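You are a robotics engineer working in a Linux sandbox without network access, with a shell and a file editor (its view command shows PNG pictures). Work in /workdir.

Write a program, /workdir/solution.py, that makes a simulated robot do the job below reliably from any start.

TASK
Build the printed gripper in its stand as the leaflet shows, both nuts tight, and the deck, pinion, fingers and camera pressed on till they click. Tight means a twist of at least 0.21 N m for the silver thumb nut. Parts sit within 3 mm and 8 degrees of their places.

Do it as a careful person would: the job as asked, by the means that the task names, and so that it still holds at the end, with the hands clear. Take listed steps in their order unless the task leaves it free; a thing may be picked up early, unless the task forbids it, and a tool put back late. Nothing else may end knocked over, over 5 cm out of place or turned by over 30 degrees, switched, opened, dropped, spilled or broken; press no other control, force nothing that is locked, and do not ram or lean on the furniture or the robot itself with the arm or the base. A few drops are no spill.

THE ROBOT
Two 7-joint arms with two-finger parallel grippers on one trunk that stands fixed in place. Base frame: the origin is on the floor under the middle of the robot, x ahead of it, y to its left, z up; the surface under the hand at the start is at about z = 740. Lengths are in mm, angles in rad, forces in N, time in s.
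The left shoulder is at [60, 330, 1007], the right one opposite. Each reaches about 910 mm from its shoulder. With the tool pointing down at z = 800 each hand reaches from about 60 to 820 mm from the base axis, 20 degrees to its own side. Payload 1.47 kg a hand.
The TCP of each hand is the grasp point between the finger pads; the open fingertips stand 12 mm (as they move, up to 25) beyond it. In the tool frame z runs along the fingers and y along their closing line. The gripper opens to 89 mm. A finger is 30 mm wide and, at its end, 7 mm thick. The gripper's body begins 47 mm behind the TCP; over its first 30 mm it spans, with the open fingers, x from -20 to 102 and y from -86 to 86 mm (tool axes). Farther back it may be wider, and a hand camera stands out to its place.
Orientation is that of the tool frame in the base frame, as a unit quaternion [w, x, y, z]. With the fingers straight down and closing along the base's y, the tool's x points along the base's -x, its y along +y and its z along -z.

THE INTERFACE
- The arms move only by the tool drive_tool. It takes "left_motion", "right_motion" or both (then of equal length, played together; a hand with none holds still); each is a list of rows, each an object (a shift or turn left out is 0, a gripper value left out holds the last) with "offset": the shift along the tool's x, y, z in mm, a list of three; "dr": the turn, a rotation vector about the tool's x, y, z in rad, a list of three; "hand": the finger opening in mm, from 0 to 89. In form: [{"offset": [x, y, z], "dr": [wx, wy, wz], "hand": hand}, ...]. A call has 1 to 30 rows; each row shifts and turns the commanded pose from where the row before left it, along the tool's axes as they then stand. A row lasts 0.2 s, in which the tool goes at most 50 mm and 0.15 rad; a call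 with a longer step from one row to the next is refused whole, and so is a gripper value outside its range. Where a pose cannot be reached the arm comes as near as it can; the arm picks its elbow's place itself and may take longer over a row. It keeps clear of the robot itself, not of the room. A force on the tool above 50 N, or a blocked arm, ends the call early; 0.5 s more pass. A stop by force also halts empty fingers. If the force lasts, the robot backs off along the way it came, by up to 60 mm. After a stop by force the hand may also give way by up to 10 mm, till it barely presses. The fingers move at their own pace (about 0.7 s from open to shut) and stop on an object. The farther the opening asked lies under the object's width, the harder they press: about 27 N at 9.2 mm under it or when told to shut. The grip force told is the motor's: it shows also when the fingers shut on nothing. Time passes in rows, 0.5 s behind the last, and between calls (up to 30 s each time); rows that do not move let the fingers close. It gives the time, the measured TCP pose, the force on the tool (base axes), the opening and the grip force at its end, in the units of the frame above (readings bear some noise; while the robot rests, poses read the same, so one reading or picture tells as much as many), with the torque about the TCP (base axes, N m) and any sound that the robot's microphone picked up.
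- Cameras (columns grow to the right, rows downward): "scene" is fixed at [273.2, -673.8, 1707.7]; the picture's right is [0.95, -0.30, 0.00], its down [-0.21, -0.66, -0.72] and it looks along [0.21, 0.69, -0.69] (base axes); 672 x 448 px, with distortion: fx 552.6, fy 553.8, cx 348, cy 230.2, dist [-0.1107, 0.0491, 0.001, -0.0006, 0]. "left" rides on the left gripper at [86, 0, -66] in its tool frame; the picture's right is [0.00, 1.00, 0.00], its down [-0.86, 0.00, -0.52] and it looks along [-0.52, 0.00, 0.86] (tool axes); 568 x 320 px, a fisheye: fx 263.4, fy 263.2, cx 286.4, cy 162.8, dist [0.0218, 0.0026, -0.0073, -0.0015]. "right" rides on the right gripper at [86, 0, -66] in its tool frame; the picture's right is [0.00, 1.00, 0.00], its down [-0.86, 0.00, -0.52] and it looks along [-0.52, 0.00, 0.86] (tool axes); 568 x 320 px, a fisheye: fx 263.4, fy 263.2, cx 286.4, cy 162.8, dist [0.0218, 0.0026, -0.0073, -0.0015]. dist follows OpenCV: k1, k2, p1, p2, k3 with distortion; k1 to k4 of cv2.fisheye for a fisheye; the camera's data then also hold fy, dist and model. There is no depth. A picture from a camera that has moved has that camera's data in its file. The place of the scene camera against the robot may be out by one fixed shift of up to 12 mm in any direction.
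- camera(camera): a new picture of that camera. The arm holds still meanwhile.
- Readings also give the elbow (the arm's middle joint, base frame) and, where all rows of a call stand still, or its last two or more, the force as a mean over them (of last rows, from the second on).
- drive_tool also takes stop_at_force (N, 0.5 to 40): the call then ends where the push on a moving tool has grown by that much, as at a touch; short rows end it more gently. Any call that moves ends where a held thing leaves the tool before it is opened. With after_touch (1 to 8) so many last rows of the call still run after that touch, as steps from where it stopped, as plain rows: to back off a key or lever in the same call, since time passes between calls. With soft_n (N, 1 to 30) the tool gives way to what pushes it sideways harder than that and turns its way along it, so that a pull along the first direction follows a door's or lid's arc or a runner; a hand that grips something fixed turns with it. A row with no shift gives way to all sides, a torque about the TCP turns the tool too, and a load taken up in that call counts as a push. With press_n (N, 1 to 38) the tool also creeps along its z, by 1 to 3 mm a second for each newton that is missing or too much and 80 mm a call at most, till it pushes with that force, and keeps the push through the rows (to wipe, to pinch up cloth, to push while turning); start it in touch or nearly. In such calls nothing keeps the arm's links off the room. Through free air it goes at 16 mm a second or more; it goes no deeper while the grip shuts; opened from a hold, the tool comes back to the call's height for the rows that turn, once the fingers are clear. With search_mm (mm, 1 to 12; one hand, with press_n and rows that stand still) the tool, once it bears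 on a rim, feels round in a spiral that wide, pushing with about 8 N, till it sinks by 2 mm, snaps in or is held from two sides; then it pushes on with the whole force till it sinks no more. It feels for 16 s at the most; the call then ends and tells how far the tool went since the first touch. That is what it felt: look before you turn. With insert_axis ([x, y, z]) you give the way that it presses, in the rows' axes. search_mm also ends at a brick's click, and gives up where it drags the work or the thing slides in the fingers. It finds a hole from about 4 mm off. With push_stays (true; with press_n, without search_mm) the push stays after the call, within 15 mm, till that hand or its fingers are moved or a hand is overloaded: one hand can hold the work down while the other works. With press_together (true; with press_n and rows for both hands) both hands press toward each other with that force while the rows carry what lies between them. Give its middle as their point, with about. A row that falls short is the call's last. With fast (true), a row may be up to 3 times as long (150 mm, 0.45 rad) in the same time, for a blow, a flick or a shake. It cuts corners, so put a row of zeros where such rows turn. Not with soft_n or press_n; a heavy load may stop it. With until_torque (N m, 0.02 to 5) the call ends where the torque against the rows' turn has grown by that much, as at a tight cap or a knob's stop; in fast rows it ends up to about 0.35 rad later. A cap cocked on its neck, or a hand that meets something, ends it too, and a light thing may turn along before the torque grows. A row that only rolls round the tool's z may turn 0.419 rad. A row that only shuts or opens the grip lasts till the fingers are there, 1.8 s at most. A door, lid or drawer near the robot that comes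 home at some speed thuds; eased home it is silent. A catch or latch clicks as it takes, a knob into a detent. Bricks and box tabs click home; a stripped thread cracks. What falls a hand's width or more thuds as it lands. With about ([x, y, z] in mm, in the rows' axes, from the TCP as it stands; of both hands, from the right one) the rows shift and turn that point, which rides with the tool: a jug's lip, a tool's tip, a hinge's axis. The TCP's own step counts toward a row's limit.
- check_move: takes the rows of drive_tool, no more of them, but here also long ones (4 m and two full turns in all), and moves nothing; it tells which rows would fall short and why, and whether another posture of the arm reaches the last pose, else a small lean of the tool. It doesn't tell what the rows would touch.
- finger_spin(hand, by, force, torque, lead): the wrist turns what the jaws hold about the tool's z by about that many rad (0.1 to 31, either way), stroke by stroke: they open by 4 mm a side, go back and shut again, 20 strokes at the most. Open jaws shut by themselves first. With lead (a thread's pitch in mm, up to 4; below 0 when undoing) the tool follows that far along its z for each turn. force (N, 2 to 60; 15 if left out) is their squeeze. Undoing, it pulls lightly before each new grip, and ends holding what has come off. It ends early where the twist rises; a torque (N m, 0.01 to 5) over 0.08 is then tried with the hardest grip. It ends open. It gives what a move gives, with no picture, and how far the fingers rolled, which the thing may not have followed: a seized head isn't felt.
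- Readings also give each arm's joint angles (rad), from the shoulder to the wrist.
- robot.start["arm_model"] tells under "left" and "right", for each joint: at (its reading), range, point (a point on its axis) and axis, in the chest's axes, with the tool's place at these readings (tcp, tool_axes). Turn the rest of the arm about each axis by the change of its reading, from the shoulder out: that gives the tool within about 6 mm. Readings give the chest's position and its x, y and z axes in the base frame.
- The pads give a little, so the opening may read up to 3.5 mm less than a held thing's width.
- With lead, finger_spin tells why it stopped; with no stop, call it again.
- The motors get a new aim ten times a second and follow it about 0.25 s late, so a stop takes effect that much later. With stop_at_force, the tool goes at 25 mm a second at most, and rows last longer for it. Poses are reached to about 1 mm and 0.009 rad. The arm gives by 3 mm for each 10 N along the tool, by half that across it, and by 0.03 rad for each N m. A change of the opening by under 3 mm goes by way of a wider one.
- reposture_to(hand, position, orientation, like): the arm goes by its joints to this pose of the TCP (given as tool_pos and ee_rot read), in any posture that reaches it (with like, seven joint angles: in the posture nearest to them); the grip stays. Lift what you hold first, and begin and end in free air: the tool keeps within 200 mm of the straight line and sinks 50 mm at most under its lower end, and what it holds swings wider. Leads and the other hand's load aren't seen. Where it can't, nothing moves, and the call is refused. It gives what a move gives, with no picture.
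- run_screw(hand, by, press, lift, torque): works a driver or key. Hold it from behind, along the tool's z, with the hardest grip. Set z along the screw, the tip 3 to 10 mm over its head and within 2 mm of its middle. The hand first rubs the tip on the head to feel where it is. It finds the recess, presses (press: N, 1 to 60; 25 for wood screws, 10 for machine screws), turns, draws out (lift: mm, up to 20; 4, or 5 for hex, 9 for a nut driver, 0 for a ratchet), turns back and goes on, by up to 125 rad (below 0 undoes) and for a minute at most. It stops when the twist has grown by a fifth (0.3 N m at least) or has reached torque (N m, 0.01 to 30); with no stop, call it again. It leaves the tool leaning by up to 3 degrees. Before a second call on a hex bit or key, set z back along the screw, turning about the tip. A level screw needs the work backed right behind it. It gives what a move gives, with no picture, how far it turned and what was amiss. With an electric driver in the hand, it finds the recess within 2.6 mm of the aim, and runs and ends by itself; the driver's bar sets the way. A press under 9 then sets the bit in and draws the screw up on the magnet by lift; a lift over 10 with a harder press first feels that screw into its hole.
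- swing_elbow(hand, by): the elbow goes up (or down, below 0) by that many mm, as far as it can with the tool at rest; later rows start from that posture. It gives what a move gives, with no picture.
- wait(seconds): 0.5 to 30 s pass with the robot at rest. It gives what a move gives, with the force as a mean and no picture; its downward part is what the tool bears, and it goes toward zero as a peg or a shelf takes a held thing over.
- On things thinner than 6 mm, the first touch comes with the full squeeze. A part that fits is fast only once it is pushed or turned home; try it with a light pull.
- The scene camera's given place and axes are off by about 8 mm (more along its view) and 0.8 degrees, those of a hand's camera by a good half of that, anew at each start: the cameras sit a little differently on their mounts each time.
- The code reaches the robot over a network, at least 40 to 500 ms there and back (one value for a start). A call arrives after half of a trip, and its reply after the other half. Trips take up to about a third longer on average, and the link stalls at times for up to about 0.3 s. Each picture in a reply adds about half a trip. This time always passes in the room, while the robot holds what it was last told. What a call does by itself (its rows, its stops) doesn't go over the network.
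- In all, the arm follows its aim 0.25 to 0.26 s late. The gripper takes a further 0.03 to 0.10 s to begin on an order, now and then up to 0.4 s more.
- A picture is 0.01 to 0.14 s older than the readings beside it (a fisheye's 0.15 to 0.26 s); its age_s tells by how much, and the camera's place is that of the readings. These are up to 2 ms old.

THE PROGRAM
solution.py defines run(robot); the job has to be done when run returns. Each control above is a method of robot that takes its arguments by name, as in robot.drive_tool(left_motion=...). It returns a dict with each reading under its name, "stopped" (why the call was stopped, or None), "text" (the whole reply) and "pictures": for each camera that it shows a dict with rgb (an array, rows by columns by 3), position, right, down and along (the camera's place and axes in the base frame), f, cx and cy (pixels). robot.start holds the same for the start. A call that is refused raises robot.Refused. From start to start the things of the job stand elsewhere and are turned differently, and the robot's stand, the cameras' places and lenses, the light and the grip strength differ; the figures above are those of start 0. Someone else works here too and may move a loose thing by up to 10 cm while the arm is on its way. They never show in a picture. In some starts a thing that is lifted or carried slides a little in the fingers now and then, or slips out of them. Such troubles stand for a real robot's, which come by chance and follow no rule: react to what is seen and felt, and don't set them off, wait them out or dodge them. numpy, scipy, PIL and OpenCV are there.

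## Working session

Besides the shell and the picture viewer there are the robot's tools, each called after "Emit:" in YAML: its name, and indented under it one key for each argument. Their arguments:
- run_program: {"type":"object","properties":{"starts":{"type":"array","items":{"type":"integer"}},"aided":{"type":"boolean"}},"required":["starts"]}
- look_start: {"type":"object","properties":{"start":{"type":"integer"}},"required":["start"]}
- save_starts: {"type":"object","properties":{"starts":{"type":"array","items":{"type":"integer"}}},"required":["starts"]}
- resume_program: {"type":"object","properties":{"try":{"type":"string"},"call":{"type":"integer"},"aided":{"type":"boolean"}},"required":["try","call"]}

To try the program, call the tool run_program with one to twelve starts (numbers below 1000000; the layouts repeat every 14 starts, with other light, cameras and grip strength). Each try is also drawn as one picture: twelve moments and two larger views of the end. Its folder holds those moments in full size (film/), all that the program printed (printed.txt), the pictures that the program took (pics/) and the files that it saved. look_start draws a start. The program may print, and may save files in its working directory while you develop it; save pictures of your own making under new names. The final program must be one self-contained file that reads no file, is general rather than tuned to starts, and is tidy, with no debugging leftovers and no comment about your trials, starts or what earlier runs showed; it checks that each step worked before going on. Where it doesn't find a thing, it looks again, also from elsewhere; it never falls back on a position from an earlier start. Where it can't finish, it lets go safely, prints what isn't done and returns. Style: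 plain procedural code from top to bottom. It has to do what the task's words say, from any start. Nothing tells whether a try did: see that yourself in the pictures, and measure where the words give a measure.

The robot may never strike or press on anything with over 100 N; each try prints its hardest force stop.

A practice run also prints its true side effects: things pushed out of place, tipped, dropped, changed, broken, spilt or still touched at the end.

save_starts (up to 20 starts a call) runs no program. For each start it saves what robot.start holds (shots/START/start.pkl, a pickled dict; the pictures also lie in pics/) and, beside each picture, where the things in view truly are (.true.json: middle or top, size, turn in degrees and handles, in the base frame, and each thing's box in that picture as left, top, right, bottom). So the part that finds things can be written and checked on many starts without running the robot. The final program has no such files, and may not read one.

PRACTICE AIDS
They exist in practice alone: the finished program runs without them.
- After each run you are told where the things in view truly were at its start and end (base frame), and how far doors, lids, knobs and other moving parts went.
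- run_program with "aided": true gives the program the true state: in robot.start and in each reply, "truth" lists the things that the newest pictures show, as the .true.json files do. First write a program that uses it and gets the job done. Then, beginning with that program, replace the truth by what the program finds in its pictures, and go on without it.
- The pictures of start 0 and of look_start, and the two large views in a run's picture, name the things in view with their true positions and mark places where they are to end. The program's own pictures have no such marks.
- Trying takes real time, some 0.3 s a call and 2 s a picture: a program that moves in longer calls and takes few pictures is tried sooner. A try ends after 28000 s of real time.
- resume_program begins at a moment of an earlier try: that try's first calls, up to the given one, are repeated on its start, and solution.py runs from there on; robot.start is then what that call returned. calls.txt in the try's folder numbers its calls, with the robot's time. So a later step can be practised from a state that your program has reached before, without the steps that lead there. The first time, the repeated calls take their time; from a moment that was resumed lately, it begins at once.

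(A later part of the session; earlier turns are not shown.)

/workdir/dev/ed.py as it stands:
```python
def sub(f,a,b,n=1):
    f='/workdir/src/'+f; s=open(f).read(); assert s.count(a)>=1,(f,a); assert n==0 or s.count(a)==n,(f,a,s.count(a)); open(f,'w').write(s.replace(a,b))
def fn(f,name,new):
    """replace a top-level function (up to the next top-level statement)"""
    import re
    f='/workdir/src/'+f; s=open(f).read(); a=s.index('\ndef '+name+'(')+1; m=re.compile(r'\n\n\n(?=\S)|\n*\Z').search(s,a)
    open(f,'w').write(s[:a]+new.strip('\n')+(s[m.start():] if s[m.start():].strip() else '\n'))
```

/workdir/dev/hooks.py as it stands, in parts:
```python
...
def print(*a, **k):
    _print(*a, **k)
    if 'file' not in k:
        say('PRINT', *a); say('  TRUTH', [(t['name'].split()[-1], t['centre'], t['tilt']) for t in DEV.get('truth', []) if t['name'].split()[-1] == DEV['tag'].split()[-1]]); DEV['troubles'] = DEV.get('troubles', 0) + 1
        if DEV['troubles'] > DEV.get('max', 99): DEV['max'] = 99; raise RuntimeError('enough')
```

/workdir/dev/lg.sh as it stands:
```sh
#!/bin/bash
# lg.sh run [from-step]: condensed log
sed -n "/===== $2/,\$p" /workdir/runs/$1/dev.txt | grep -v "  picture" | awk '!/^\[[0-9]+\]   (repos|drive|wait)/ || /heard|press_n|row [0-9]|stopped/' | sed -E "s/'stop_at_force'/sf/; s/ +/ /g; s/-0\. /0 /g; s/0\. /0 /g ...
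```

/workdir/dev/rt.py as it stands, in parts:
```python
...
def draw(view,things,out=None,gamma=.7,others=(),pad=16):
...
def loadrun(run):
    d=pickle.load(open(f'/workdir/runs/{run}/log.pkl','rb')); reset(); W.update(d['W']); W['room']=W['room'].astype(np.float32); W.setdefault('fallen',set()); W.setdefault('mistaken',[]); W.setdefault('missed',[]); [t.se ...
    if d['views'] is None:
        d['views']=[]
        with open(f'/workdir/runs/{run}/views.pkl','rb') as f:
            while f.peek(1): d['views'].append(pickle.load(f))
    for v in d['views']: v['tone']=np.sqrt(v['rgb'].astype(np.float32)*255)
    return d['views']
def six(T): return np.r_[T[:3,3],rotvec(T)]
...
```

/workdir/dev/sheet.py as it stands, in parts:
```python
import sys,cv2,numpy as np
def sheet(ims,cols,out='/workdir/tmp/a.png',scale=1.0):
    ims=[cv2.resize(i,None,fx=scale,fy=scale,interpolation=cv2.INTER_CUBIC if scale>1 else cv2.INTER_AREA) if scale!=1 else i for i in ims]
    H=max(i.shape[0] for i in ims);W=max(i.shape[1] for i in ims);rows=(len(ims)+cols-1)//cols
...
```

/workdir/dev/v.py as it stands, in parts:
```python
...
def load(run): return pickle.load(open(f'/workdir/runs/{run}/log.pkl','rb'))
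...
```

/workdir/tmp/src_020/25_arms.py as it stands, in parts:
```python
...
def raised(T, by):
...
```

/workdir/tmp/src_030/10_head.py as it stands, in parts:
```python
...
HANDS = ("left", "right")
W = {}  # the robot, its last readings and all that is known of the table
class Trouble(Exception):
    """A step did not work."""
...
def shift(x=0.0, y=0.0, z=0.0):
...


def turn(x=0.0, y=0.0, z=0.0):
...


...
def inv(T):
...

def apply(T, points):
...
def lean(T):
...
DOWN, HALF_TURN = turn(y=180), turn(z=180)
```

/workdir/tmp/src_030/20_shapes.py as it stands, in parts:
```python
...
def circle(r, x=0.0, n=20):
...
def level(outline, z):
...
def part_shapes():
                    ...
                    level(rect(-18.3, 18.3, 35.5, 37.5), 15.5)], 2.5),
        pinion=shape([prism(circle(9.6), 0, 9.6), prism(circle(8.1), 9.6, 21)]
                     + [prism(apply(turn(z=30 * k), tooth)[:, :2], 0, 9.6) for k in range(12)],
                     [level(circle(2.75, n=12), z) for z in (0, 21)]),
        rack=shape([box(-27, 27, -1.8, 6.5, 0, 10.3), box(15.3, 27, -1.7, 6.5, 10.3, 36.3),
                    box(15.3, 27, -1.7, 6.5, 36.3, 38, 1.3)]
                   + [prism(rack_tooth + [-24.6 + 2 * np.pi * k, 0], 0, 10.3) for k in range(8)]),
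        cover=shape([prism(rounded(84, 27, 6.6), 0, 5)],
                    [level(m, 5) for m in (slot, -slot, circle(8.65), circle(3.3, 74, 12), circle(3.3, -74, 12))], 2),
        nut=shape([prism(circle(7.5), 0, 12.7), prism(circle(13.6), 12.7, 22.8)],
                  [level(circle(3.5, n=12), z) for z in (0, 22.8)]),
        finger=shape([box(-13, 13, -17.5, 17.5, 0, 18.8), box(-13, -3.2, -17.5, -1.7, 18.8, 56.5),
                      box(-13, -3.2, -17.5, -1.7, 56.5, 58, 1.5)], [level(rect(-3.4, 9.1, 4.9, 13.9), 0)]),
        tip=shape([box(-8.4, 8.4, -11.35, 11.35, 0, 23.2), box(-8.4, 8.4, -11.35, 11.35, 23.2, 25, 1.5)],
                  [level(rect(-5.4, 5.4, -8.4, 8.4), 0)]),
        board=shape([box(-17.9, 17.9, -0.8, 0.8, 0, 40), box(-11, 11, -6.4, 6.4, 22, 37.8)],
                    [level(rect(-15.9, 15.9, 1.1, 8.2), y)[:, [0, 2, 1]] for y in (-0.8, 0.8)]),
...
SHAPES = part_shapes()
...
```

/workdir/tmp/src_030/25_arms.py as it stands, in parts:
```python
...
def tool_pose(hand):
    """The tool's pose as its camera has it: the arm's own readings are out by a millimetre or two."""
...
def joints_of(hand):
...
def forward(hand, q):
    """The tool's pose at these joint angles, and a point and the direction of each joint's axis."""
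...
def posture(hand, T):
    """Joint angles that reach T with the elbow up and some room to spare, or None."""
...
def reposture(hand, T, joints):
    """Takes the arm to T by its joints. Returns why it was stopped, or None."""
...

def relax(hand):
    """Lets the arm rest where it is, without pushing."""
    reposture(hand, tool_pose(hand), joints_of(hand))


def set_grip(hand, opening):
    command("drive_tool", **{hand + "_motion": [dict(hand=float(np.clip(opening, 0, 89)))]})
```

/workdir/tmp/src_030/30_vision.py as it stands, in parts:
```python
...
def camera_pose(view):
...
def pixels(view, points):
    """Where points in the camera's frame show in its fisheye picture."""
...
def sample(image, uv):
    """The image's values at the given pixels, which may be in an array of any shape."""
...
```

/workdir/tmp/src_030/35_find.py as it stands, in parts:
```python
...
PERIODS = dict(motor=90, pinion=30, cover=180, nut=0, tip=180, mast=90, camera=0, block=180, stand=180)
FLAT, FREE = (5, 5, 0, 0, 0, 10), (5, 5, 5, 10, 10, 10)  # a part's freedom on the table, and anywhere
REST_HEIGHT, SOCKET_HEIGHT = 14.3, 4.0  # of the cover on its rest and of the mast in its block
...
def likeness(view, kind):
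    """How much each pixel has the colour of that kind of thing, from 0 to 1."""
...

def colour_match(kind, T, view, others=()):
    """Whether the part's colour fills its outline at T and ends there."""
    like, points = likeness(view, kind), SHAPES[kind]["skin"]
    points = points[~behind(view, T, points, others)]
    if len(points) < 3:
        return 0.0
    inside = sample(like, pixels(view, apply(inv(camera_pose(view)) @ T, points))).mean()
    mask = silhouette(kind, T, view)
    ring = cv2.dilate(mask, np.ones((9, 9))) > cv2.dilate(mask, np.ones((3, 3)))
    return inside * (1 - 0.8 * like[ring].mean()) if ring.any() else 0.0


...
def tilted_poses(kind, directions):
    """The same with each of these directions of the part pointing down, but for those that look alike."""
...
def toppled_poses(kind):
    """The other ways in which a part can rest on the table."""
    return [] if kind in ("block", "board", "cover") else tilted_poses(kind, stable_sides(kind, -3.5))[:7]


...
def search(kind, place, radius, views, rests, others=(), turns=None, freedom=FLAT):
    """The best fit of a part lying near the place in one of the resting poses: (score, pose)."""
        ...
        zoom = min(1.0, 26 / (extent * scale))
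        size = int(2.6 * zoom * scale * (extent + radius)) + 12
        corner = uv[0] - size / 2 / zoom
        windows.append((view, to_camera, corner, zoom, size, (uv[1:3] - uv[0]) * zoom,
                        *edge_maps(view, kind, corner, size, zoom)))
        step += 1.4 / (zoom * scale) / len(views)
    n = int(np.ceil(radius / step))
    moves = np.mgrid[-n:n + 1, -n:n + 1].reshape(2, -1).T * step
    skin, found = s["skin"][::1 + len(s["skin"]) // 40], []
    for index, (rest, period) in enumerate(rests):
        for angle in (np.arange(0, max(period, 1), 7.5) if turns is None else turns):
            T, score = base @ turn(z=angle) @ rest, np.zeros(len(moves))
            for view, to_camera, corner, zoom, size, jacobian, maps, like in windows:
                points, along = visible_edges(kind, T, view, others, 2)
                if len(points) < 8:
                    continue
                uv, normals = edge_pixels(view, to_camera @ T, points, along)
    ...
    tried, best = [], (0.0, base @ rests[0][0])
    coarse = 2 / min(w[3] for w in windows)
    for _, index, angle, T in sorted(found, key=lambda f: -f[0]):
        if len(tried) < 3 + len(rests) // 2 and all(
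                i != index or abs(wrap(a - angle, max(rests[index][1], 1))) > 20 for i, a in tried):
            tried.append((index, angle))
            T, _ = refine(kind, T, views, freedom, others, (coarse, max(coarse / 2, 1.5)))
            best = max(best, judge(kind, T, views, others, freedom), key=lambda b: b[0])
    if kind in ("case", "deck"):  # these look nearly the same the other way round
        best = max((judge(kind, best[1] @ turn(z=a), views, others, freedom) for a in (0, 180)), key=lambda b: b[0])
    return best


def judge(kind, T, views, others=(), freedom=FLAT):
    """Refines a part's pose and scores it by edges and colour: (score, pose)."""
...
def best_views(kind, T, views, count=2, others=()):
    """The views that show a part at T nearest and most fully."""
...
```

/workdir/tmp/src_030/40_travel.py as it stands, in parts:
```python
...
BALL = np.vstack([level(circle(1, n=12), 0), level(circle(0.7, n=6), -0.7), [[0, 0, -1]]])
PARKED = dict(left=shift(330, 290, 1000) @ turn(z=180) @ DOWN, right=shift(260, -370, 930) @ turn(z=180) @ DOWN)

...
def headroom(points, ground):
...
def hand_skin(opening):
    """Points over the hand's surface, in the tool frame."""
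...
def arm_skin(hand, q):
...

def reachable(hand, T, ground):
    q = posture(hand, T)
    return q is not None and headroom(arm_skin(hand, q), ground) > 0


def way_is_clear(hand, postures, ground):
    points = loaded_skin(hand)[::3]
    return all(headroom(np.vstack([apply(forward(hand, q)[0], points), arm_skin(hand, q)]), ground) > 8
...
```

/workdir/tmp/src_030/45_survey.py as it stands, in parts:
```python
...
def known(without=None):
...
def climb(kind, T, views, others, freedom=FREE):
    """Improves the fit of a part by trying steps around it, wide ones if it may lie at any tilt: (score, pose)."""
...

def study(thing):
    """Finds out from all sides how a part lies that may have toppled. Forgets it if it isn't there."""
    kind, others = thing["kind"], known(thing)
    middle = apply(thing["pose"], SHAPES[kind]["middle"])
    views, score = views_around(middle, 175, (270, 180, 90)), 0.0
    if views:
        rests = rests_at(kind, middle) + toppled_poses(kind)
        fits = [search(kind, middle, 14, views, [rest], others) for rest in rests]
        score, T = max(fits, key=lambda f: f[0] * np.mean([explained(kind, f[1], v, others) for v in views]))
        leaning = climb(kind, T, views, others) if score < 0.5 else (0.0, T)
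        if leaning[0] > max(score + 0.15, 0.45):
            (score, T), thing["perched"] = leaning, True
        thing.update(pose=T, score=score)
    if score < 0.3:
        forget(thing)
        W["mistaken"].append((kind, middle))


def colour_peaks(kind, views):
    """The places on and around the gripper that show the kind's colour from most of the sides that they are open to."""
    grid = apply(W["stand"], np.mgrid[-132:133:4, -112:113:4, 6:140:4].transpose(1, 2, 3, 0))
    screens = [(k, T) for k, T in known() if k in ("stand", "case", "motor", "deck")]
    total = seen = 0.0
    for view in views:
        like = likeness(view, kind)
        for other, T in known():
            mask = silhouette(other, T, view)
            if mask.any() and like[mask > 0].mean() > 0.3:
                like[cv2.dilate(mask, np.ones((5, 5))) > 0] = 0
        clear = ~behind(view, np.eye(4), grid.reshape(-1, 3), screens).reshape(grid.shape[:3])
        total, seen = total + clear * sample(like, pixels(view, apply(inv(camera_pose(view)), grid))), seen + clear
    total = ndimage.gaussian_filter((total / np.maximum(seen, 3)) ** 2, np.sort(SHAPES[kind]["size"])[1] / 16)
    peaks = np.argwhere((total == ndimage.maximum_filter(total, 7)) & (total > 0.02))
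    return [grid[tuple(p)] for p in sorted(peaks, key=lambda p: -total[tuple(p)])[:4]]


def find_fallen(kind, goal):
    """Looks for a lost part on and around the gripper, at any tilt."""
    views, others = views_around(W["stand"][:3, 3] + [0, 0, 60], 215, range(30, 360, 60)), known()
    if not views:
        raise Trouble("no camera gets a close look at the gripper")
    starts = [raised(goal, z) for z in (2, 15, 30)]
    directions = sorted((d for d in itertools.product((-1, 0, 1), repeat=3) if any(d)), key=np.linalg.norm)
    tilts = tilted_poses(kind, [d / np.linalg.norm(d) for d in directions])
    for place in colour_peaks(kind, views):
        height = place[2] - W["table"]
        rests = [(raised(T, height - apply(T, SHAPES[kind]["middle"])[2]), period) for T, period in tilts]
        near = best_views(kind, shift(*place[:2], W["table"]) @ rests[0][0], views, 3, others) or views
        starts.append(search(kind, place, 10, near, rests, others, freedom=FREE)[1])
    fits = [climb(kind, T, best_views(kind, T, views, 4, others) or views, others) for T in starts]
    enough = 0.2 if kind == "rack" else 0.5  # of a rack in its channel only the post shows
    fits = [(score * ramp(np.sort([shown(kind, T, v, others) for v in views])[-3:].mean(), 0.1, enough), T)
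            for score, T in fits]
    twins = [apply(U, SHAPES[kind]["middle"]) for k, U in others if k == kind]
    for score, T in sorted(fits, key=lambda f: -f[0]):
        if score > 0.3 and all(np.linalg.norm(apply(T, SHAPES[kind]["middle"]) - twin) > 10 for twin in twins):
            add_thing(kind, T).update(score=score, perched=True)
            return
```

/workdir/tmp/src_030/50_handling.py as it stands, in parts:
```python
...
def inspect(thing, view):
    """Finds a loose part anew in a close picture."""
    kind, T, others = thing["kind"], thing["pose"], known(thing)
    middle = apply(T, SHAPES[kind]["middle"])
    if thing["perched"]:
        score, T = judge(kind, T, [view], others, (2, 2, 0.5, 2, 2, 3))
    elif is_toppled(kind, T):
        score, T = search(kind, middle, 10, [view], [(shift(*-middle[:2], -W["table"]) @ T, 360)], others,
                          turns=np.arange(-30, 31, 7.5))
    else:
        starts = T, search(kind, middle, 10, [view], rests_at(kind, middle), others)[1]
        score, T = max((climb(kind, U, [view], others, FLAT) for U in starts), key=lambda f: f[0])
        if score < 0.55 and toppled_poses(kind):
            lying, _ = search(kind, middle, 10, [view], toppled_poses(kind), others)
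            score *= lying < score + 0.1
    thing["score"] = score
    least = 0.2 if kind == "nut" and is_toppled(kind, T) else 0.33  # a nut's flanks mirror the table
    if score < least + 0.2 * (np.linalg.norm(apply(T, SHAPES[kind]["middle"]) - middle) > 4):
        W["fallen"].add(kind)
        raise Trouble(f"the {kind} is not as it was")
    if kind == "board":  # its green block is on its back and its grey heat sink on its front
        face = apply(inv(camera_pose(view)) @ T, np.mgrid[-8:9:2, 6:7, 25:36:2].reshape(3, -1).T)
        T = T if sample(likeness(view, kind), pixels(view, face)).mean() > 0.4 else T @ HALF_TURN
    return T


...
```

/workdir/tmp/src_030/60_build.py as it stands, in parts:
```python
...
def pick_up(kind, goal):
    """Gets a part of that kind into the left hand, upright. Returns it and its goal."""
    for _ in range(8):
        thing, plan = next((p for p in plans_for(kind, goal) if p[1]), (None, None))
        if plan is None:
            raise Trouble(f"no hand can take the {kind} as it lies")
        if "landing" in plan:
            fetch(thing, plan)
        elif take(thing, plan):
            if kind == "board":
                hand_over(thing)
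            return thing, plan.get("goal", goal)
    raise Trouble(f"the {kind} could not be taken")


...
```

```bash
cd /workdir/dev; cat > q9.py <<'E'
from rt import *
V=loadrun('030_start54'); W['read']=pickle.load(open('/workdir/shots/0/start.pkl','rb'))
ims=[]
for i,v in enumerate(V):
    if v['tag'].endswith('board') and i<150 and not ims:
        th=V[i+1]['things']; P=[(t['kind'],t['pose']) for t in th if t['kind']=='board']; ims.append(draw(v,P,330,pad=60))
for i in (155,156,157,161,162,163,164):
    v=V[i]; th=V[i+1 if i>157 else 158]['things']; P=[(t['kind'],t['pose']) for t in th if t['kind']=='board']; ims.append(draw(v,P,330,pad=60)); print(i,six(P[0][1]).round(),P[0][1][2,1])
sheet(ims,4,'/workdir/tmp/o.png')
E
python3 q9.py
```

```text
155 [682.  96. 746.  71. -67. -67.] 1.0
156 [682.  96. 746.  71. -67. -67.] 1.0
157 [682.  96. 746.  71. -67. -67.] 1.0
161 [428.  20. 746. -69.  69. -69.] -1.0
162 [428.  21. 746.  69.  70.  70.] 1.0
163 [428.  21. 746. -69.  69. -69.] -1.0
164 [428.  21. 746.  69.  69.  69.] 1.0
```

View /workdir/tmp/o.png

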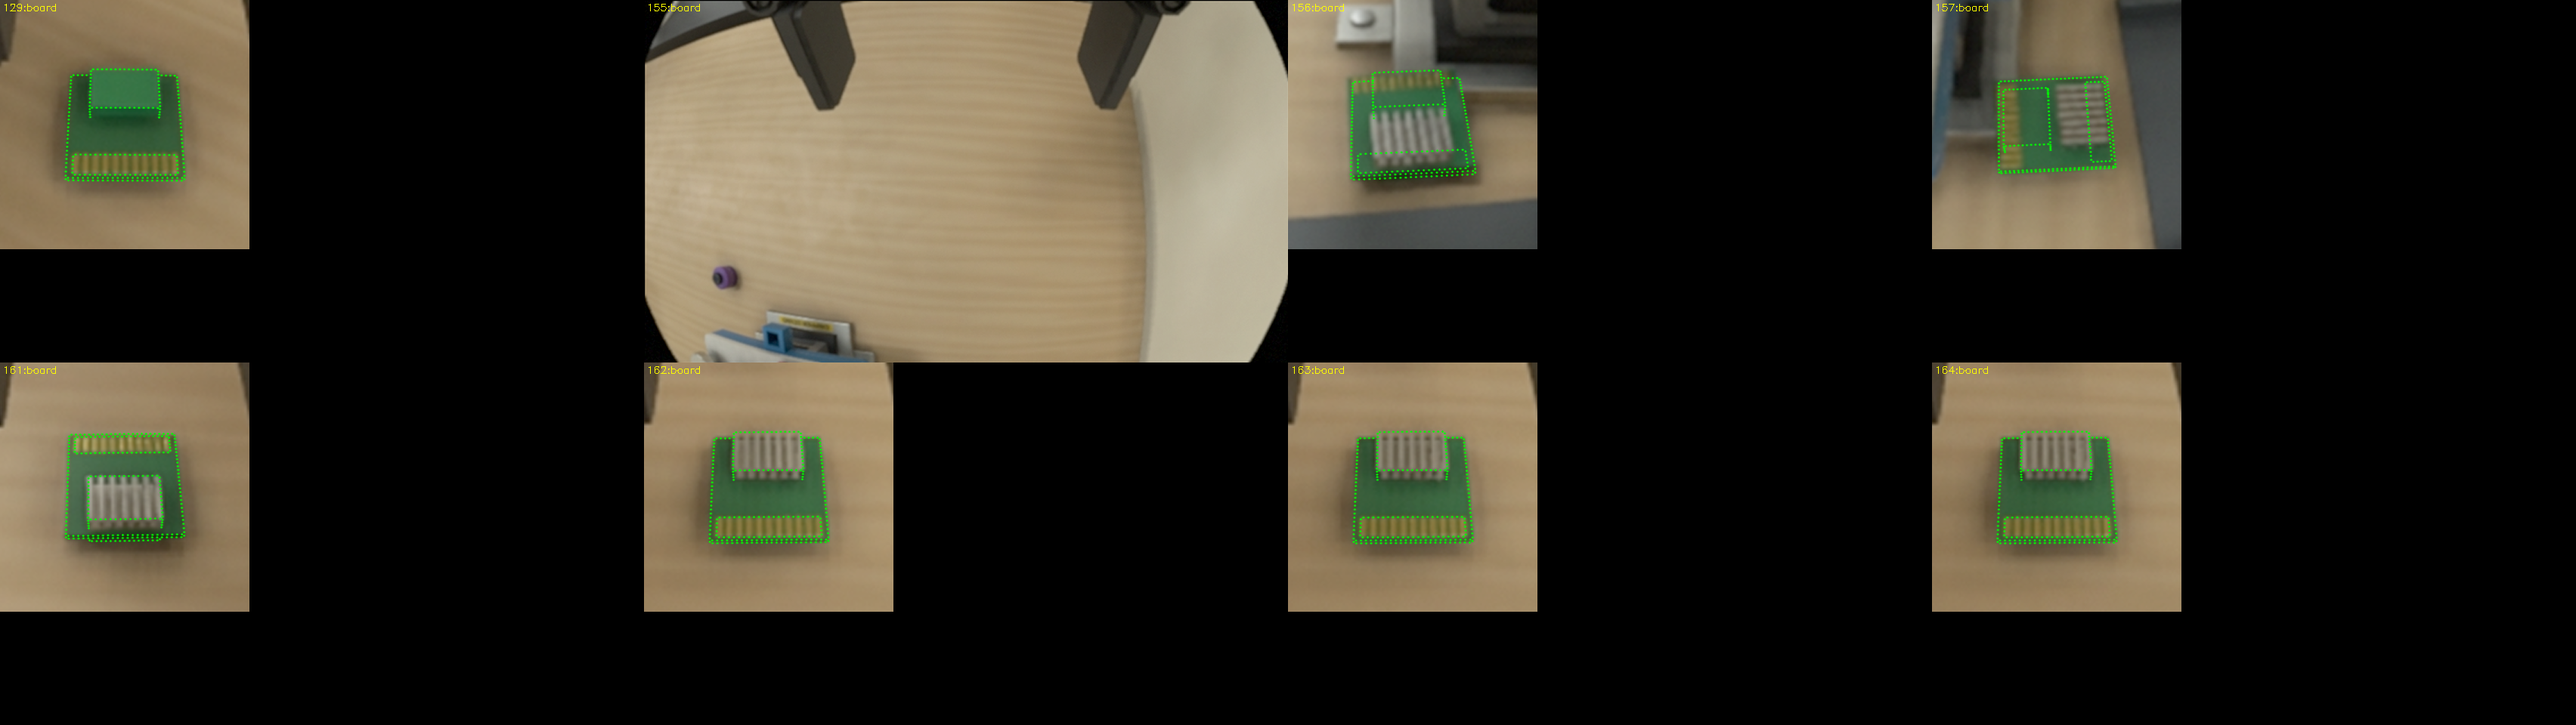

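```bash
cd /workdir/dev; python3 - <<'E'
from ed import *
# parking
sub('40_travel.py','left=shift(330, 290, 1000)','left=shift(260, 325, 1000)')
fn('40_travel.py','reachable','''
def reachable(hand, T, ground):
    """Whether the arm reaches T, clear of the ground and of the other hand where that is parked."""
    q, parked = posture(hand, T), apply(PARKED[HANDS[hand == "left"]], hand_skin(89)[::8])
    return (q is not None and headroom(arm_skin(hand, q), ground) > 0
            and spatial.distance.cdist(forward(hand, q)[1][3:], parked).min() > 120)
''')
fn('25_arms.py','relax','''
def relax(hand):
    """Lets the arm rest where it is, without pushing."""
    W["aim"].pop(hand, None)
    with contextlib.suppress(Refusal):
        reposture(hand, tool_pose(hand), joints_of(hand))
''')
# board
sub('50_handling.py','''        face = apply(inv(camera_pose(view)) @ T, np.mgrid[-8:9:2, 6:7, 25:36:2].reshape(3, -1).T)
        T = T if sample(likeness(view, kind), pixels(view, face)).mean() > 0.4 else T @ HALF_TURN
''','''        T = T if apply(inv(T), camera_pose(view)[:3, 3])[1] > 0 else T @ HALF_TURN
        face = apply(inv(camera_pose(view)) @ T, np.mgrid[-8:9:2, 6:7, 25:36:2].reshape(3, -1).T)
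        T = T if sample(likeness(view, kind), pixels(view, face)).mean() > 0.4 else T @ HALF_TURN
''')
sub('35_find.py','''def colour_match(kind, T, view, others=()):''','''def coloured_skin(kind):
    """Points over a part where it has its colour, which the board's contacts and heat sink don't."""
    x, _, z = SHAPES[kind]["skin"].T
    return SHAPES[kind]["skin"][(kind != "board") | (z > 9) & ((z < 20) | (np.abs(x) > 12))]


def colour_match(kind, T, view, others=()):''')
sub('35_find.py','''like, points = likeness(view, kind), SHAPES[kind]["skin"]''','''like, points = likeness(view, kind), coloured_skin(kind)''')
sub('35_find.py','''skin, found = s["skin"][::1 + len(s["skin"]) // 40], []''','''skin, found = coloured_skin(kind)[::1 + len(coloured_skin(kind)) // 40], []''')
# cover
sub('20_shapes.py','''                    [level(m, 5) for m in (slot, -slot, circle(8.65), circle(3.3, 74, 12), circle(3.3, -74, 12))], 2),''','''                    [level(m, z) for m in (slot, -slot, circle(8.65), circle(3.3, 74, 12), circle(3.3, -74, 12))
                     for z in (0, 5)], 2),''')
sub('35_find.py','''return [] if kind in ("block", "board", "cover") else''','''return [] if kind in ("block", "board") else''')
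sub('35_find.py','''    if kind in ("case", "deck"):  # these look nearly the same the other way round
        best = max((judge(kind, best[1] @ turn(z=a), views, others, freedom) for a in (0, 180)), key=lambda b: b[0])
    return best
''','''    if kind in ("case", "deck"):  # these look nearly the same the other way round
        best = max((judge(kind, best[1] @ turn(z=a), views, others, freedom) for a in (0, 180)), key=lambda b: b[0])
    return best
''')
# any tilt
sub('45_survey.py','''def study(thing):''','''def search_tilted(kind, place, views, others):
    """The best fit of a part with its middle near the place, at any tilt: (score, pose)."""
    s = SHAPES[kind]
    directions = sorted((d for d in itertools.product((-1, 0, 1), repeat=3) if any(d)), key=np.linalg.norm)
    rests = [(raised(T, place[2] - W["table"] - apply(T, s["middle"])[2]), period)
             for T, period in tilted_poses(kind, [d / np.linalg.norm(d) for d in directions])]
    near = best_views(kind, shift(*place[:2], W["table"]) @ rests[0][0], views, 3, others) or views
    T = search(kind, place, max(10, 0.15 * s["size"].max()), near, rests, others, freedom=FREE)[1]
    near = best_views(kind, T, views, 4, others) or views
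    fits = [climb(kind, T, near, others)]
    if kind in LOOK_ALIKES:
        fits.append(climb(kind, fits[0][1] @ LOOK_ALIKES[kind], near, others))
    return max(fits, key=lambda f: f[0])


def study(thing):''')
sub('35_find.py','''FLAT, FREE =''','''# Poses in which a part looks nearly the same, though it lies the other way round.
LOOK_ALIKES = dict(case=HALF_TURN, deck=HALF_TURN, cover=shift(z=5) @ turn(x=180), board=shift(z=40) @ turn(y=180))
FLAT, FREE =''')
sub('45_survey.py','''        leaning = climb(kind, T, views, others) if score < 0.5 else (0.0, T)
        if leaning[0] > max(score + 0.15, 0.45):
            (score, T), thing["perched"] = leaning, True
''','''        if score < 0.55:
            leaning = max([climb(kind, U, views, others) for U in (T, fits[0][1])]
                          + [search_tilted(kind, apply(raised(T, 4), SHAPES[kind]["middle"]), views, others)],
                          key=lambda f: f[0])
            if leaning[0] > max(score + 0.15, 0.45):
                (score, T), thing["perched"] = leaning, True
''')
sub('45_survey.py','''    directions = sorted((d for d in itertools.product((-1, 0, 1), repeat=3) if any(d)), key=np.linalg.norm)
    tilts = tilted_poses(kind, [d / np.linalg.norm(d) for d in directions])
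    for place in colour_peaks(kind, views):
        height = place[2] - W["table"]
        rests = [(raised(T, height - apply(T, SHAPES[kind]["middle"])[2]), period) for T, period in tilts]
        near = best_views(kind, shift(*place[:2], W["table"]) @ rests[0][0], views, 3, others) or views
        starts.append(search(kind, place, 10, near, rests, others, freedom=FREE)[1])
    fits = [climb(kind, T, best_views(kind, T, views, 4, others) or views, others) for T in starts]
''','''    fits = [climb(kind, T, best_views(kind, T, views, 4, others) or views, others) for T in starts]
    fits += [search_tilted(kind, place, views, others) for place in colour_peaks(kind, views)]
''')
sub('60_build.py','''    raise Trouble(f"the {kind} could not be taken")''','''    W["fallen"].add(kind)
    raise Trouble(f"the {kind} could not be taken")''')
E
cat > k6.py <<'E'
"""replay every study() of runs"""
import rt
from rt import *
import time,sys,re
ims=[]
for run in sys.argv[1:]:
    V=loadrun(run); W['read']=pickle.load(open('/workdir/shots/0/start.pkl','rb')); pics=[]
    for l in open(f'/workdir/runs/{run}/dev.txt'):
        m=re.search(r'picture (\d+):',l)
        if m: pics.append(int(m[1]))
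        m=re.search(r'\] study (\w+) \d+s (\S+) \[(.*?)\] lean (\d+) TRUE (.*)',l)
        if not m: continue
        kind=m[1]; at=np.array([float(x) for x in m[3].split()]); W['things']=[dict(t) for t in V[pics[-1]]['things']]
        c=[t for t in W['things'] if t['kind']==kind and not t['fixed']]
        if not c: continue
        th=min(c,key=lambda t:np.linalg.norm(apply(t['pose'],SHAPES[kind]['middle'])-at)); mid=apply(th['pose'],SHAPES[kind]['middle'])
        views=[V[i] for i in pics[-3:] if np.linalg.norm(apply(inv(V[i]['nominal']),mid)[:2])<12]
        rt.views_around=lambda *a: views; th['perched']=False
        t=time.time(); study(th); tr=min(eval(m[5]),key=lambda x:np.linalg.norm(x[0]-at),default=None)
        print(run[-3:],kind,len(views),f'{time.time()-t:.0f}s was',m[2],m[4],'now',round(th['score'],2),apply(th['pose'],SHAPES[kind]['middle']).round(),round(lean(th['pose'])),'P'*th['perched'],'TRUE',tr,flush=True)
E
(timeout 500 python3 k6.py 030_start51 030_start54 030_start55 030_start53 > ../tmp/a.txt 2>&1 &  timeout 500 python3 k5.py 030_start53 030_start55 030_start50 030_start112 2>&1 | cut -c1-200; wait); cat ../tmp/a.txt
```

```text
030_start53 deck 33s [] [([591.0, 126.0, 778.0], 35)]
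030_start55 cover 87s [(np.float64(0.72), array([620., 112., 809.]), 16)] [([620.0, 110.0, 809.0], 17)]
   plan ('left', np.float64(54.0), 16, array([-23.,   0.,  21.,   0., 180.,   0.]), np.float64(0.0)) 1s
t51 pinion 3 11s was 0.46 116 now 0.73 [552. 168. 752.] 20 P TRUE ([551.0, 172.0, 755.0], 21)
t51 pinion 3 8s was 0.47 116 now 0.68 [552. 170. 754.] 21 P TRUE ([551.0, 172.0, 755.0], 21)
t51 pinion 3 11s was 0.46 116 now 0.69 [550. 167. 754.] 20 P TRUE ([550.0, 169.0, 755.0], 19)
t51 pinion 3 8s was 0.48 180 now 0.48 [557. 167. 751.] 180  TRUE ([554.0, 168.0, 755.0], 25)
t51 pinion 3 10s was 0.46 180 now 0.69 [554. 167. 755.] 24 P TRUE ([554.0, 168.0, 755.0], 25)
t51 pinion 3 10s was 0.46 180 now 0.7 [554. 164. 755.] 23 P TRUE ([553.0, 165.0, 755.0], 23)
t54 motor 3 9s was 0.41 90 now 0.41 [480. 116. 757.] 90  TRUE ([479.0, 117.0, 757.0], 90)
t54 motor 3 2s was 0.57 0 now 0.57 [371. -18. 770.] 0  TRUE ([370.0, -18.0, 770.0], 0)
t54 cover 3 3s was 0.58 0 now 0.58 [722.  94. 757.] 0  TRUE ([721.0, 95.0, 756.0], 0)
t54 board 2 11s was 0.36 90 now 0.69 [661.  94. 748.] 95 P TRUE ([660.0, 95.0, 748.0], 94)
t54 board 2 12s was 0.34 90 now 0.7 [661.  94. 748.] 94 P TRUE ([660.0, 95.0, 748.0], 94)
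t54 board 3 13s was 0.37 90 now 0.54 [448.  20. 746.] 90  TRUE ([448.0, 21.0, 746.0], 90)
t54 mast 3 1s was 0.67 90 now 0.67 [494. 118. 746.] 90  TRUE ([493.0, 119.0, 746.0], 90)
t54 mast 3 1s was 0.64 0 now 0.64 [510. -40. 770.] 0  TRUE ([510.0, -39.0, 769.0], 0)
t55 cover 3 2s was 0.65 0 now 0.65 [469.  -1. 743.] 0  TRUE ([469.0, -2.0, 742.0], 0)
t55 motor 3 2s was 0.56 0 now 0.56 [482. 142. 770.] 0  TRUE ([482.0, 141.0, 770.0], 0)
t55 motor 3 8s was 0.55 0 now 0.55 [549. 135. 770.] 0  TRUE ([549.0, 134.0, 770.0], 0)
t55 cover 3 13s was 0.03 0 now 0.47 [469.  21. 824.] 90  TRUE ([469.0, 19.0, 824.0], 90)
t53 deck 3 27s was 0.15 0 now 0.15 [602. 121. 755.] 0  TRUE ([591.0, 126.0, 778.0], 35)
```

```bash
cd /workdir/dev; cat > q10.py <<'E'
import rt,re,time
from rt import *
from itertools import product
run='030_start53'; pics=[]
for l in open(f'/workdir/runs/{run}/dev.txt'):
    m=re.search(r'picture (\d+):',l)
    if m: pics.append(int(m[1]))
    if '] find_fallen' in l: break
V=loadrun(run); views=[V[i] for i in pics[-6:]]; W['things']=[dict(t) for t in views[0]['things']]; others=known(); W['read']=pickle.load(open('/workdir/shots/0/start.pkl','rb'))
kind='deck'; P=colour_peaks(kind,views); print([p.round() for p in P]); ims=[]
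for p in P[:1]+[np.array([591,126,778.])]:
    t=time.time(); s,T=search_tilted(kind,p,views,others); print(s,apply(T,SHAPES[kind]['middle']).round(),lean(T),time.time()-t); ims+=[draw(v,[(kind,T)],230,others=others,pad=40) for v in views]
sheet(ims,6,'/workdir/tmp/o.png')
E
python3 q10.py
```

```text
[array([592.,  92., 746.])]
0.29401056655516333 [597. 118. 747.] 155.07019497021196 20.591763496398926
0.6868916249790559 [592. 126. 778.] 34.3972172227872 20.603670835494995
```

View /workdir/tmp/o.png

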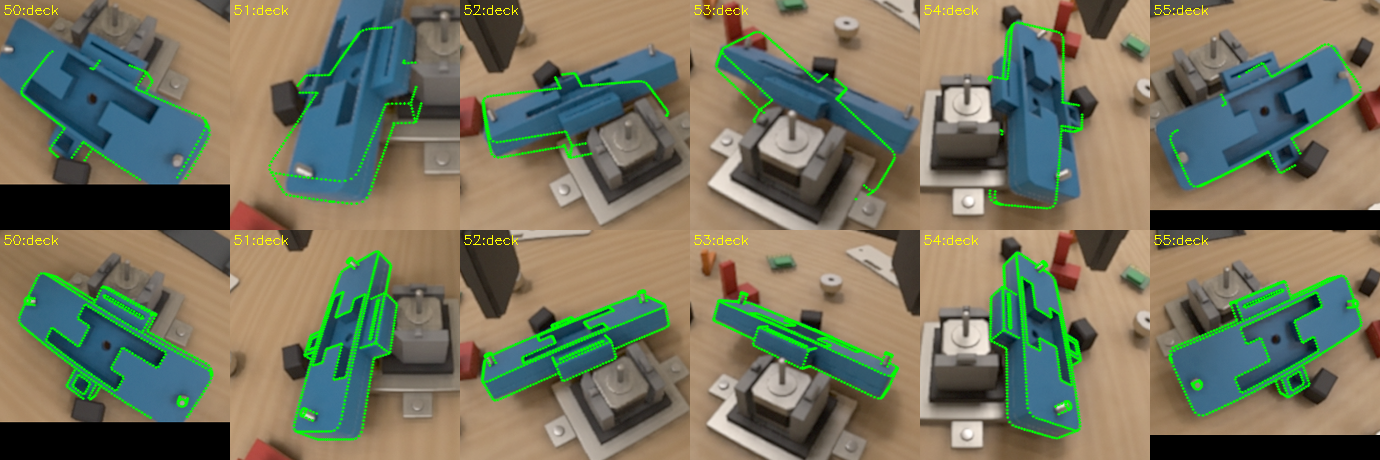

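```bash
cd /workdir/dev; python3 - <<'E'
from ed import *
sub('45_survey.py','''    total = ndimage.gaussian_filter((total / np.maximum(seen, 3)) ** 2, np.sort(SHAPES[kind]["size"])[1] / 16)
    peaks = np.argwhere((total == ndimage.maximum_filter(total, 7)) & (total > 0.02))
    return [grid[tuple(p)] for p in sorted(peaks, key=lambda p: -total[tuple(p)])[:4]]
''','''    share, (_, width, length) = total / np.maximum(seen, 3), np.sort(SHAPES[kind]["size"])
    blobs = ndimage.gaussian_filter(share ** 2, width / 16)
    peaks = np.argwhere((blobs == ndimage.maximum_filter(blobs, 7)) & (blobs > 0.02))
    places = [grid[tuple(p)] for p in sorted(peaks, key=lambda p: -blobs[tuple(p)])[:4]]
    for _ in range(3):  # on to the middles of their blobs
        weights = [share ** 6 * (np.linalg.norm(grid - place, axis=3) < length / 2) + 1e-12 for place in places]
        places = [np.average(grid.reshape(-1, 3), 0, weight.ravel()) for weight in weights]
    return places
''')
E
(timeout 500 python3 k5.py 030_start53 029_start45 028_start46 2>&1 | cut -c1-200 > ../tmp/a.txt &  timeout 500 python3 k5.py 030_start55 028_start45 2>&1 | cut -c1-200; wait); cat ../tmp/a.txt; cat p5.py
```

```text
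030_start55 cover 88s [(np.float64(0.72), array([620., 112., 809.]), 16)] [([620.0, 110.0, 809.0], 17)]
   plan ('left', np.float64(54.0), 16, array([  23.,   -0.,   21., -180.,    0.,    0.]), np.float64(0.0)) 1s
028_start45 nut 20s [(np.float64(0.47), array([575., 216., 765.]), 176)] [([575.0, 217.0, 751.0], 0), ([603.0, 66.0, 825.0], 0)]
   plan ('left', np.float64(27.05099555401703), 33, array([ 16.,   9.,   1.,   8., -29.,  29.]), np.float64(90.0)) 4s
030_start53 deck 32s [(np.float64(0.6), array([598., 125., 768.]), 146)] [([591.0, 126.0, 778.0], 35)]
   plan ('left', np.float64(46.0), 4, array([  0.,  53., -12.,  24.,  24., -88.]), np.float64(90.0)) 4s
029_start45 tip 33s [(np.float64(0.63), array([575.,  92., 761.]), 3)] [([603.0, 121.0, 868.0], 2), ([574.0, 93.0, 760.0], 90)]
   plan ('left', np.float64(16.800000000000004), 12, array([   0.,   24.,   32.,  119., -119.,   16.]), np.float64(0.0)) 2s
028_start46 pinion 18s [(np.float64(0.75), array([637., 206., 751.]), 1)] [([637.0, 206.0, 751.0], 0)]
   plan ('left', np.float64(16.200000000000003), 16, array([  15.,    0.,   35.,   -0., -165.,   -0.]), np.float64(0.0)) 6s
"""share of settled drop poses near the assembly without a plan. args: run low|top N steps..."""
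from rt import *
import rt,sys,gzip,time
run,mode,N=sys.argv[1],sys.argv[2],int(sys.argv[3]); only=sys.argv[4:]
reset(); W.update(pickle.load(gzip.open(glob.glob(f'/workdir/runs/{run}/state_*_ready.pkl.gz')[0]))); W['room']=W['room'].astype(np.float32); W['missed']=[]
W["read"]=pickle.load(open(f'/workdir/shots/0/start.pkl','rb'))
W['things']=[t for t in W['things'] if t['fixed']]; P=dict(stand=W['stand'])
def settle(k,T,g,rng):
    pts=surface(k); c=SHAPES[k]['skin'].mean(0)
    def put(T): return raised(T,-headroom(apply(T,pts),g))
    T=put(T)
    for s in [4]*250+[1.5]*150+[0.4]*80:
        m=apply(T,c); U=put(shift(*m)@shift(*rng.normal(0,s*0.05,2))@turn(*rng.normal(0,s,2))@shift(*-m)@T)
        if -2<apply(U,c)[2]-m[2]<-1e-4: T=U
    return T
for name,on,off,_ in STEPS:
    P[name]=goal=P[on]@off; k=kind_of(name); rng=np.random.default_rng(1)
    if name.replace(' ','') in only or not only and LAST_STEP[k]==[s[0] for s in STEPS].index(name):
        f=f'/workdir/tmp/drops_{run}_{mode}_{k}.pkl'; poses=pickle.load(open(f,'rb')) if os.path.exists(f) else []
        rests=[r[0] for r in toppled_poses(k)[:4]+resting_poses(k)[:1]*(6 if k=='deck' else 1)]; g=terrain(1,below=W['table']+HEADWAY if mode=='low' else np.inf); rng=np.random.default_rng(len(poses))
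        while len(poses)<N:
            R=SHAPES[k]['size'].max()/2*(mode=='low'); T=W['stand']@shift(rng.uniform(-80-R,80+R),rng.uniform(-40-R*.8,40+R*.8)*(1 if mode=='low' else .6))@turn(z=rng.uniform(0,360))@rests[rng.integers(len(rests))]
            T=settle(k,T,g,rng); pts=apply(T,SHAPES[k]['skin']); low=pts[:,2].min()-W['table']
            if any(within(SHAPES[kk]['hulls'],apply(inv(U),pts),0).any() for kk,U in known()) or (low>18)==(mode=='low'): continue
            s=apply(T,surface(k)); i,j=(s[:,:2]-FLOOR_CORNER+.5).astype(int).T; touch=s[s[:,2]-g[i,j]<1][:,:2].astype(np.float32)
            if cv2.pointPolygonTest(cv2.convexHull(touch),pts.mean(0)[:2].tolist(),True)<-1.5: continue
            poses.append(T)
        pickle.dump(poses,open(f,'wb')); bad=[]; t0=time.time(); worst=0; rough=0
        for n,T in enumerate(poses[:N]):
            th=add_thing(k,T); th['perched']=apply(T,SHAPES[k]['corners'])[:,2].min()>W['table']+2; t=time.time()
            p=next((p for p in itertools.islice(plans_for(k,goal),1 if th['perched'] else 2) if p[1]),None); worst=max(worst,time.time()-t)
            if p is None: bad.append((n,*apply(inv(W['stand'])@T,SHAPES[k]['middle']).round().astype(int).tolist(),'L%d'%round(lean(T))))
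            else: rough+=p[1].get('rough',0)
            forget(th)
        print(name,len(bad),'of',N,'rough',rough,f'{time.time()-t0:.0f}s worst {worst:.0f}s',str(bad[:6]).replace(' ','').replace("'",''),flush=True)
    W['built'][name]=add_thing(k,goal,fixed=True)
```

```bash
cd /workdir; for r in 112 50; do dev/lg.sh 030_start$r cover 190 | grep -v "^\[[0-9]*\] picture" | head -24; echo; done; dev/lg.sh 030_start50 "left tip" 190 | grep -v "^\[[0-9]*\] picture" | head -24; echo;  dev/lg.sh 030_start55 "motor" 190 | grep -v "^\[[0-9]*\] picture" | head -14
```

```text
[243] ===== cover
[247] inspect cover 0.75 [ 370 -221.] lean 0 moved 0.9
[253] LOST drive_tool the cover slipped out of the fingers None [371.9, -220.9, 831.2] [260.4, -370.2, 930.0] 396.8
[253] PRINT cover: the cover slipped out of the fingers
[253] TRUTH [('cover', [372.0, -221.0, 743.0], 0)]
[254] repos l n=0 [371.9, -220.8, 830.7] F [0.2, -1.2, -0.5] M [-0.02, 0.0, 0.0] w 43.6 0.0 stopped: the held thing left the tool 
[288] found 3s [('finger', [568.0, 298.0], 0, 0.83), ('board', [509.0, -41.0], 90, 0.75), ('tip', [501.0, 270.0], 0, 0.74), ('nut', [567.0, -14.0], 0, 0.71), ('tip', [430.0, 187.0], 0, 0.7),
[299] study cover 1s 0.59 [ 374. -221. 742.] lean 0 TRUE [([374.0, -221.0, 742.0], 0)]
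[304] inspect cover 0.72 [ 373. -220.] lean 0 moved 1.3
[313] line_up [0.6 0.4 0 ]
[316] drive l n=30 {sf: 5} [605.2, 139.8, 831.0] F [-0.3, -0.6, 0.6] M [-0.07, -0.02, -0.04] w 53.8 23.2 row 29: TOUCH 
[316] off [ 0.3 0.6 -0.6]
[328] seen_at [-0.7 0 0.1] 0.83
[328] is_astray cover False 3s 3 0.76 0.79 [-1. 0.1 0.3 -0.9 0 0.1]
[328] truth cover [-0.3 0.9 71. ] yaw 180.0 tilt 0 [808.0, 813.0]
[328] CHECKPOINT cover cpu 46s 250 MB 16:33:01
[328] ===== right nut
[333] inspect nut 0.66 [683. 113.] lean 0 moved 1.3
[343] line_up [0.3 0.1 0.1]
[346] drive l n=17 {sf: 5} [607.4, 65.7, 852.4] F [-0.3, 0.2, 0.2] M [-0.07, -0.01, -0.04] w 27.7 21.7 row 12: TOUCH 
[346] off [ 0.9 -0.7 5.1]
[348] is_caught False 0.4 [('left_force', [0.9, -0.1, -0.1]), ('left_mean force', [0.24, -0.2, -0.21]), ('left_finger_force', 21.4)]
[348] off [ 0.3 -1.5 11.2]
[351] drive l n=17 {sf: 5} [606.9, 65.0, 852.2] F [-0.8, 0.9, 0.0] M [-0.03, -0.05, 0.01] w 27.7 21.7 row 12: TOUCH 

[286] ===== cover
[290] inspect cover 0.73 [369. -41.] lean 0 moved 1.1
[299] line_up [-0.1 0.1 -0.1]
[300] DROP cover
[302] PRINT cover: dropped on purpose
[302] TRUTH [('cover', [411.0, 223.0, 742.0], 0)]
[337] found 3s [('mast', [713.0, -77.0], 0, 0.72), ('block', [726.0, -48.0], 0, 0.7), ('finger', [613.0, 86.0], 0, 0.7), ('nut', [471.0, 20.0], 0, 0.7), ('tip', [701.0, 241.0], 0, 0.7), ('ti
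[347] study cover 1s 0.69 [411. 224. 742.] lean 0 TRUE [([411.0, 223.0, 742.0], 0)]
[347] plan_fetch cover 0s ('left', 'tilt', 0, 'w', 54, 'to', array([ 370., -100.]), 'lean', 0)
[352] inspect cover 0.74 [411. 224.] lean 0 moved 0.1
[363] drive l n=12 {sf: 3} [347.8, -62.9, 764.1] F [-0.1, -0.7, 0.6] M [-0.08, -0.05, 0.01] w 54.0 24.4 row 10: TOUCH 
[369] inspect cover 0.8 [ 370 -101.] lean 0 moved 1.4
[378] line_up [0 0.2 0 ]
[381] drive l n=30 {sf: 5} [606.1, 238.9, 843.3] F [0.2, -0.2, 1.1] M [0.04, 0.05, 0.0] w 54.1 24.0 row 20: TOUCH 
[381] off [ 1. 0.1 10.4]
[382] drive l n=7 {'press_n': 10, 'soft_n': 2} [606.1, 238.8, 832.5] F [0.5, -0.2, 8.0] M [0.01, 0.16, 0.06] w 54.1 24.0 
[383] off [ 1. 0.1 -0.3]
[394] seen_at [-0.2 -1. -0.1] 0.82
[394] is_astray cover False 3s 3 0.64 0.76 [-0.2 -1.1 0.1 0.8 -0.1 -0.1]
[394] truth cover [ 0.9 0.9 71.1] yaw -0.0 tilt 0 [808.0, 813.0]
[394] CHECKPOINT cover cpu 50s 260 MB 16:34:53
[394] ===== right nut
[398] inspect nut 0.68 [471. 19.] lean 0 moved 0.4
[407] line_up [ 0.3 -0.3 0.2]

[519] ===== left tip
[523] inspect tip 0.82 [339. 110.] lean 0 moved 0.3
[532] line_up [ 1.1 0.6 0 ]
[533] DROP tip
[535] PRINT left tip: dropped on purpose
[535] TRUTH [('tip', [604.0, 222.0, 868.0], 2), ('tip', [388.0, 276.0, 752.0], 90)]
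[570] found 2s [('mast', [712.0, -77.0], 0, 0.71), ('block', [726.0, -48.0], 0, 0.71), ('camera', [706.0, 171.0], 0, 0.62), ('board', [541.0, 38.0], 90, 0.58), ('tip', [388.0, 277.0], 0, 0.6
[580] study tip 2s 0.66 [388. 276. 751.] lean 90 TRUE [([604.0, 222.0, 868.0], 2), ([388.0, 276.0, 752.0], 90)]
[580] plan_fetch tip 1s ('left', 'tilt', 30, 'w', np.float64(16.8), 'to', array([450., 20.]), 'lean', 0)
[584] inspect tip 0.78 [383. 288.] lean 90 moved 0.6
[596] drive l n=12 {sf: 3} [439.4, 34.9, 766.6] F [0.7, -0.1, -0.3] M [-0.03, -0.02, 0.02] w 17.1 23.9 row 12: TOUCH 
[609] study tip 2s 0.76 [449. 20 752.] lean 0 TRUE [([604.0, 222.0, 868.0], 2), ([448.0, 20.0, 752.0], 0)]
[613] inspect tip 0.83 [449. 21.] lean 0 moved 0.2
[623] line_up [1.5 0.9 0 ]
[626] drive l n=30 {sf: 5} [608.3, 258.5, 888.5] F [-0.7, -0.4, 0.5] M [0.03, 0.03, 0.02] w 22.6 25.7 row 29: TOUCH 
[626] off [1.1 0.1 1.4]
[627] drive l n=7 {'press_n': 10, 'soft_n': 2} [609.2, 258.4, 887.7] F [-0.9, 0.5, 9.7] M [0.04, 0.23, 0.03] w 22.6 25.3 
[628] off [1.8 0.3 1. ]
[639] seen_at [-0.2 -0.3 -1.6] 0.69
[639] is_astray tip False 2s 3 0.63 0.66 [-0.9 0.3 1.2 -2.1 0.4 -1.7]
[639] truth tip [ 18.9 -1.1 128.1] yaw 180.0 tilt 2 [855.0, 881.0]
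[639] truth tip [-19.1 2.9 128.1] yaw 179.0 tilt 2 [855.0, 881.0]
[639] CHECKPOINT lefttip cpu 67s 260 MB 16:49:00
[639] ===== board

[148] ===== motor
[152] PRINT motor: the motor is not as it was
[152] TRUTH [('motor', [482.0, 141.0, 770.0], 0)]
[187] found 1s [('cover', [469.0, -1.0], 0, 0.83), ('deck', [816.0, 405.0], 0, 0.78), ('block', [726.0, 62.0], 0, 0.71), ('tip', [483.0, 205.0], 0, 0.71), ('pinion', [520.0, 308.0], 0, 0.69)
[197] study motor 2s 0.56 [482. 142. 770.] lean 0 TRUE [([482.0, 141.0, 770.0], 0)]
[201] inspect motor 0.58 [482. 142.] lean 0 moved 0.5
[208] LOST reposture_to the motor slipped out of the fingers None [570.0, 154.9, 861.7] [260.7, -370.1, 929.8] 322.3
[208] PRINT motor: the motor slipped out of the fingers
[208] TRUTH [('motor', [482.0, 140.0, 842.0], 0)]
[243] found 2s [('deck', [816.0, 405.0], 0, 0.79), ('cover', [469.0, -1.0], 0, 0.78), ('board', [754.0, -84.0], 90, 0.75), ('block', [726.0, 63.0], 0, 0.72), ('rack', [613.0, 471.0], 0, 0.71
[253] study motor 3s 0.55 [549. 135. 770.] lean 0 TRUE [([549.0, 134.0, 770.0], 0)]
[257] inspect motor 0.64 [549. 135.] lean 0 moved 0.3
[266] line_up [-0.2 0 0.1]
[269] drive l n=30 {sf: 5} [655.7, 189.4, 797.1] F [-0.6, -0.2, -1.1] M [0.0, -0.03, -0.01] w 35.0 25.4 row 29: TOUCH 
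```

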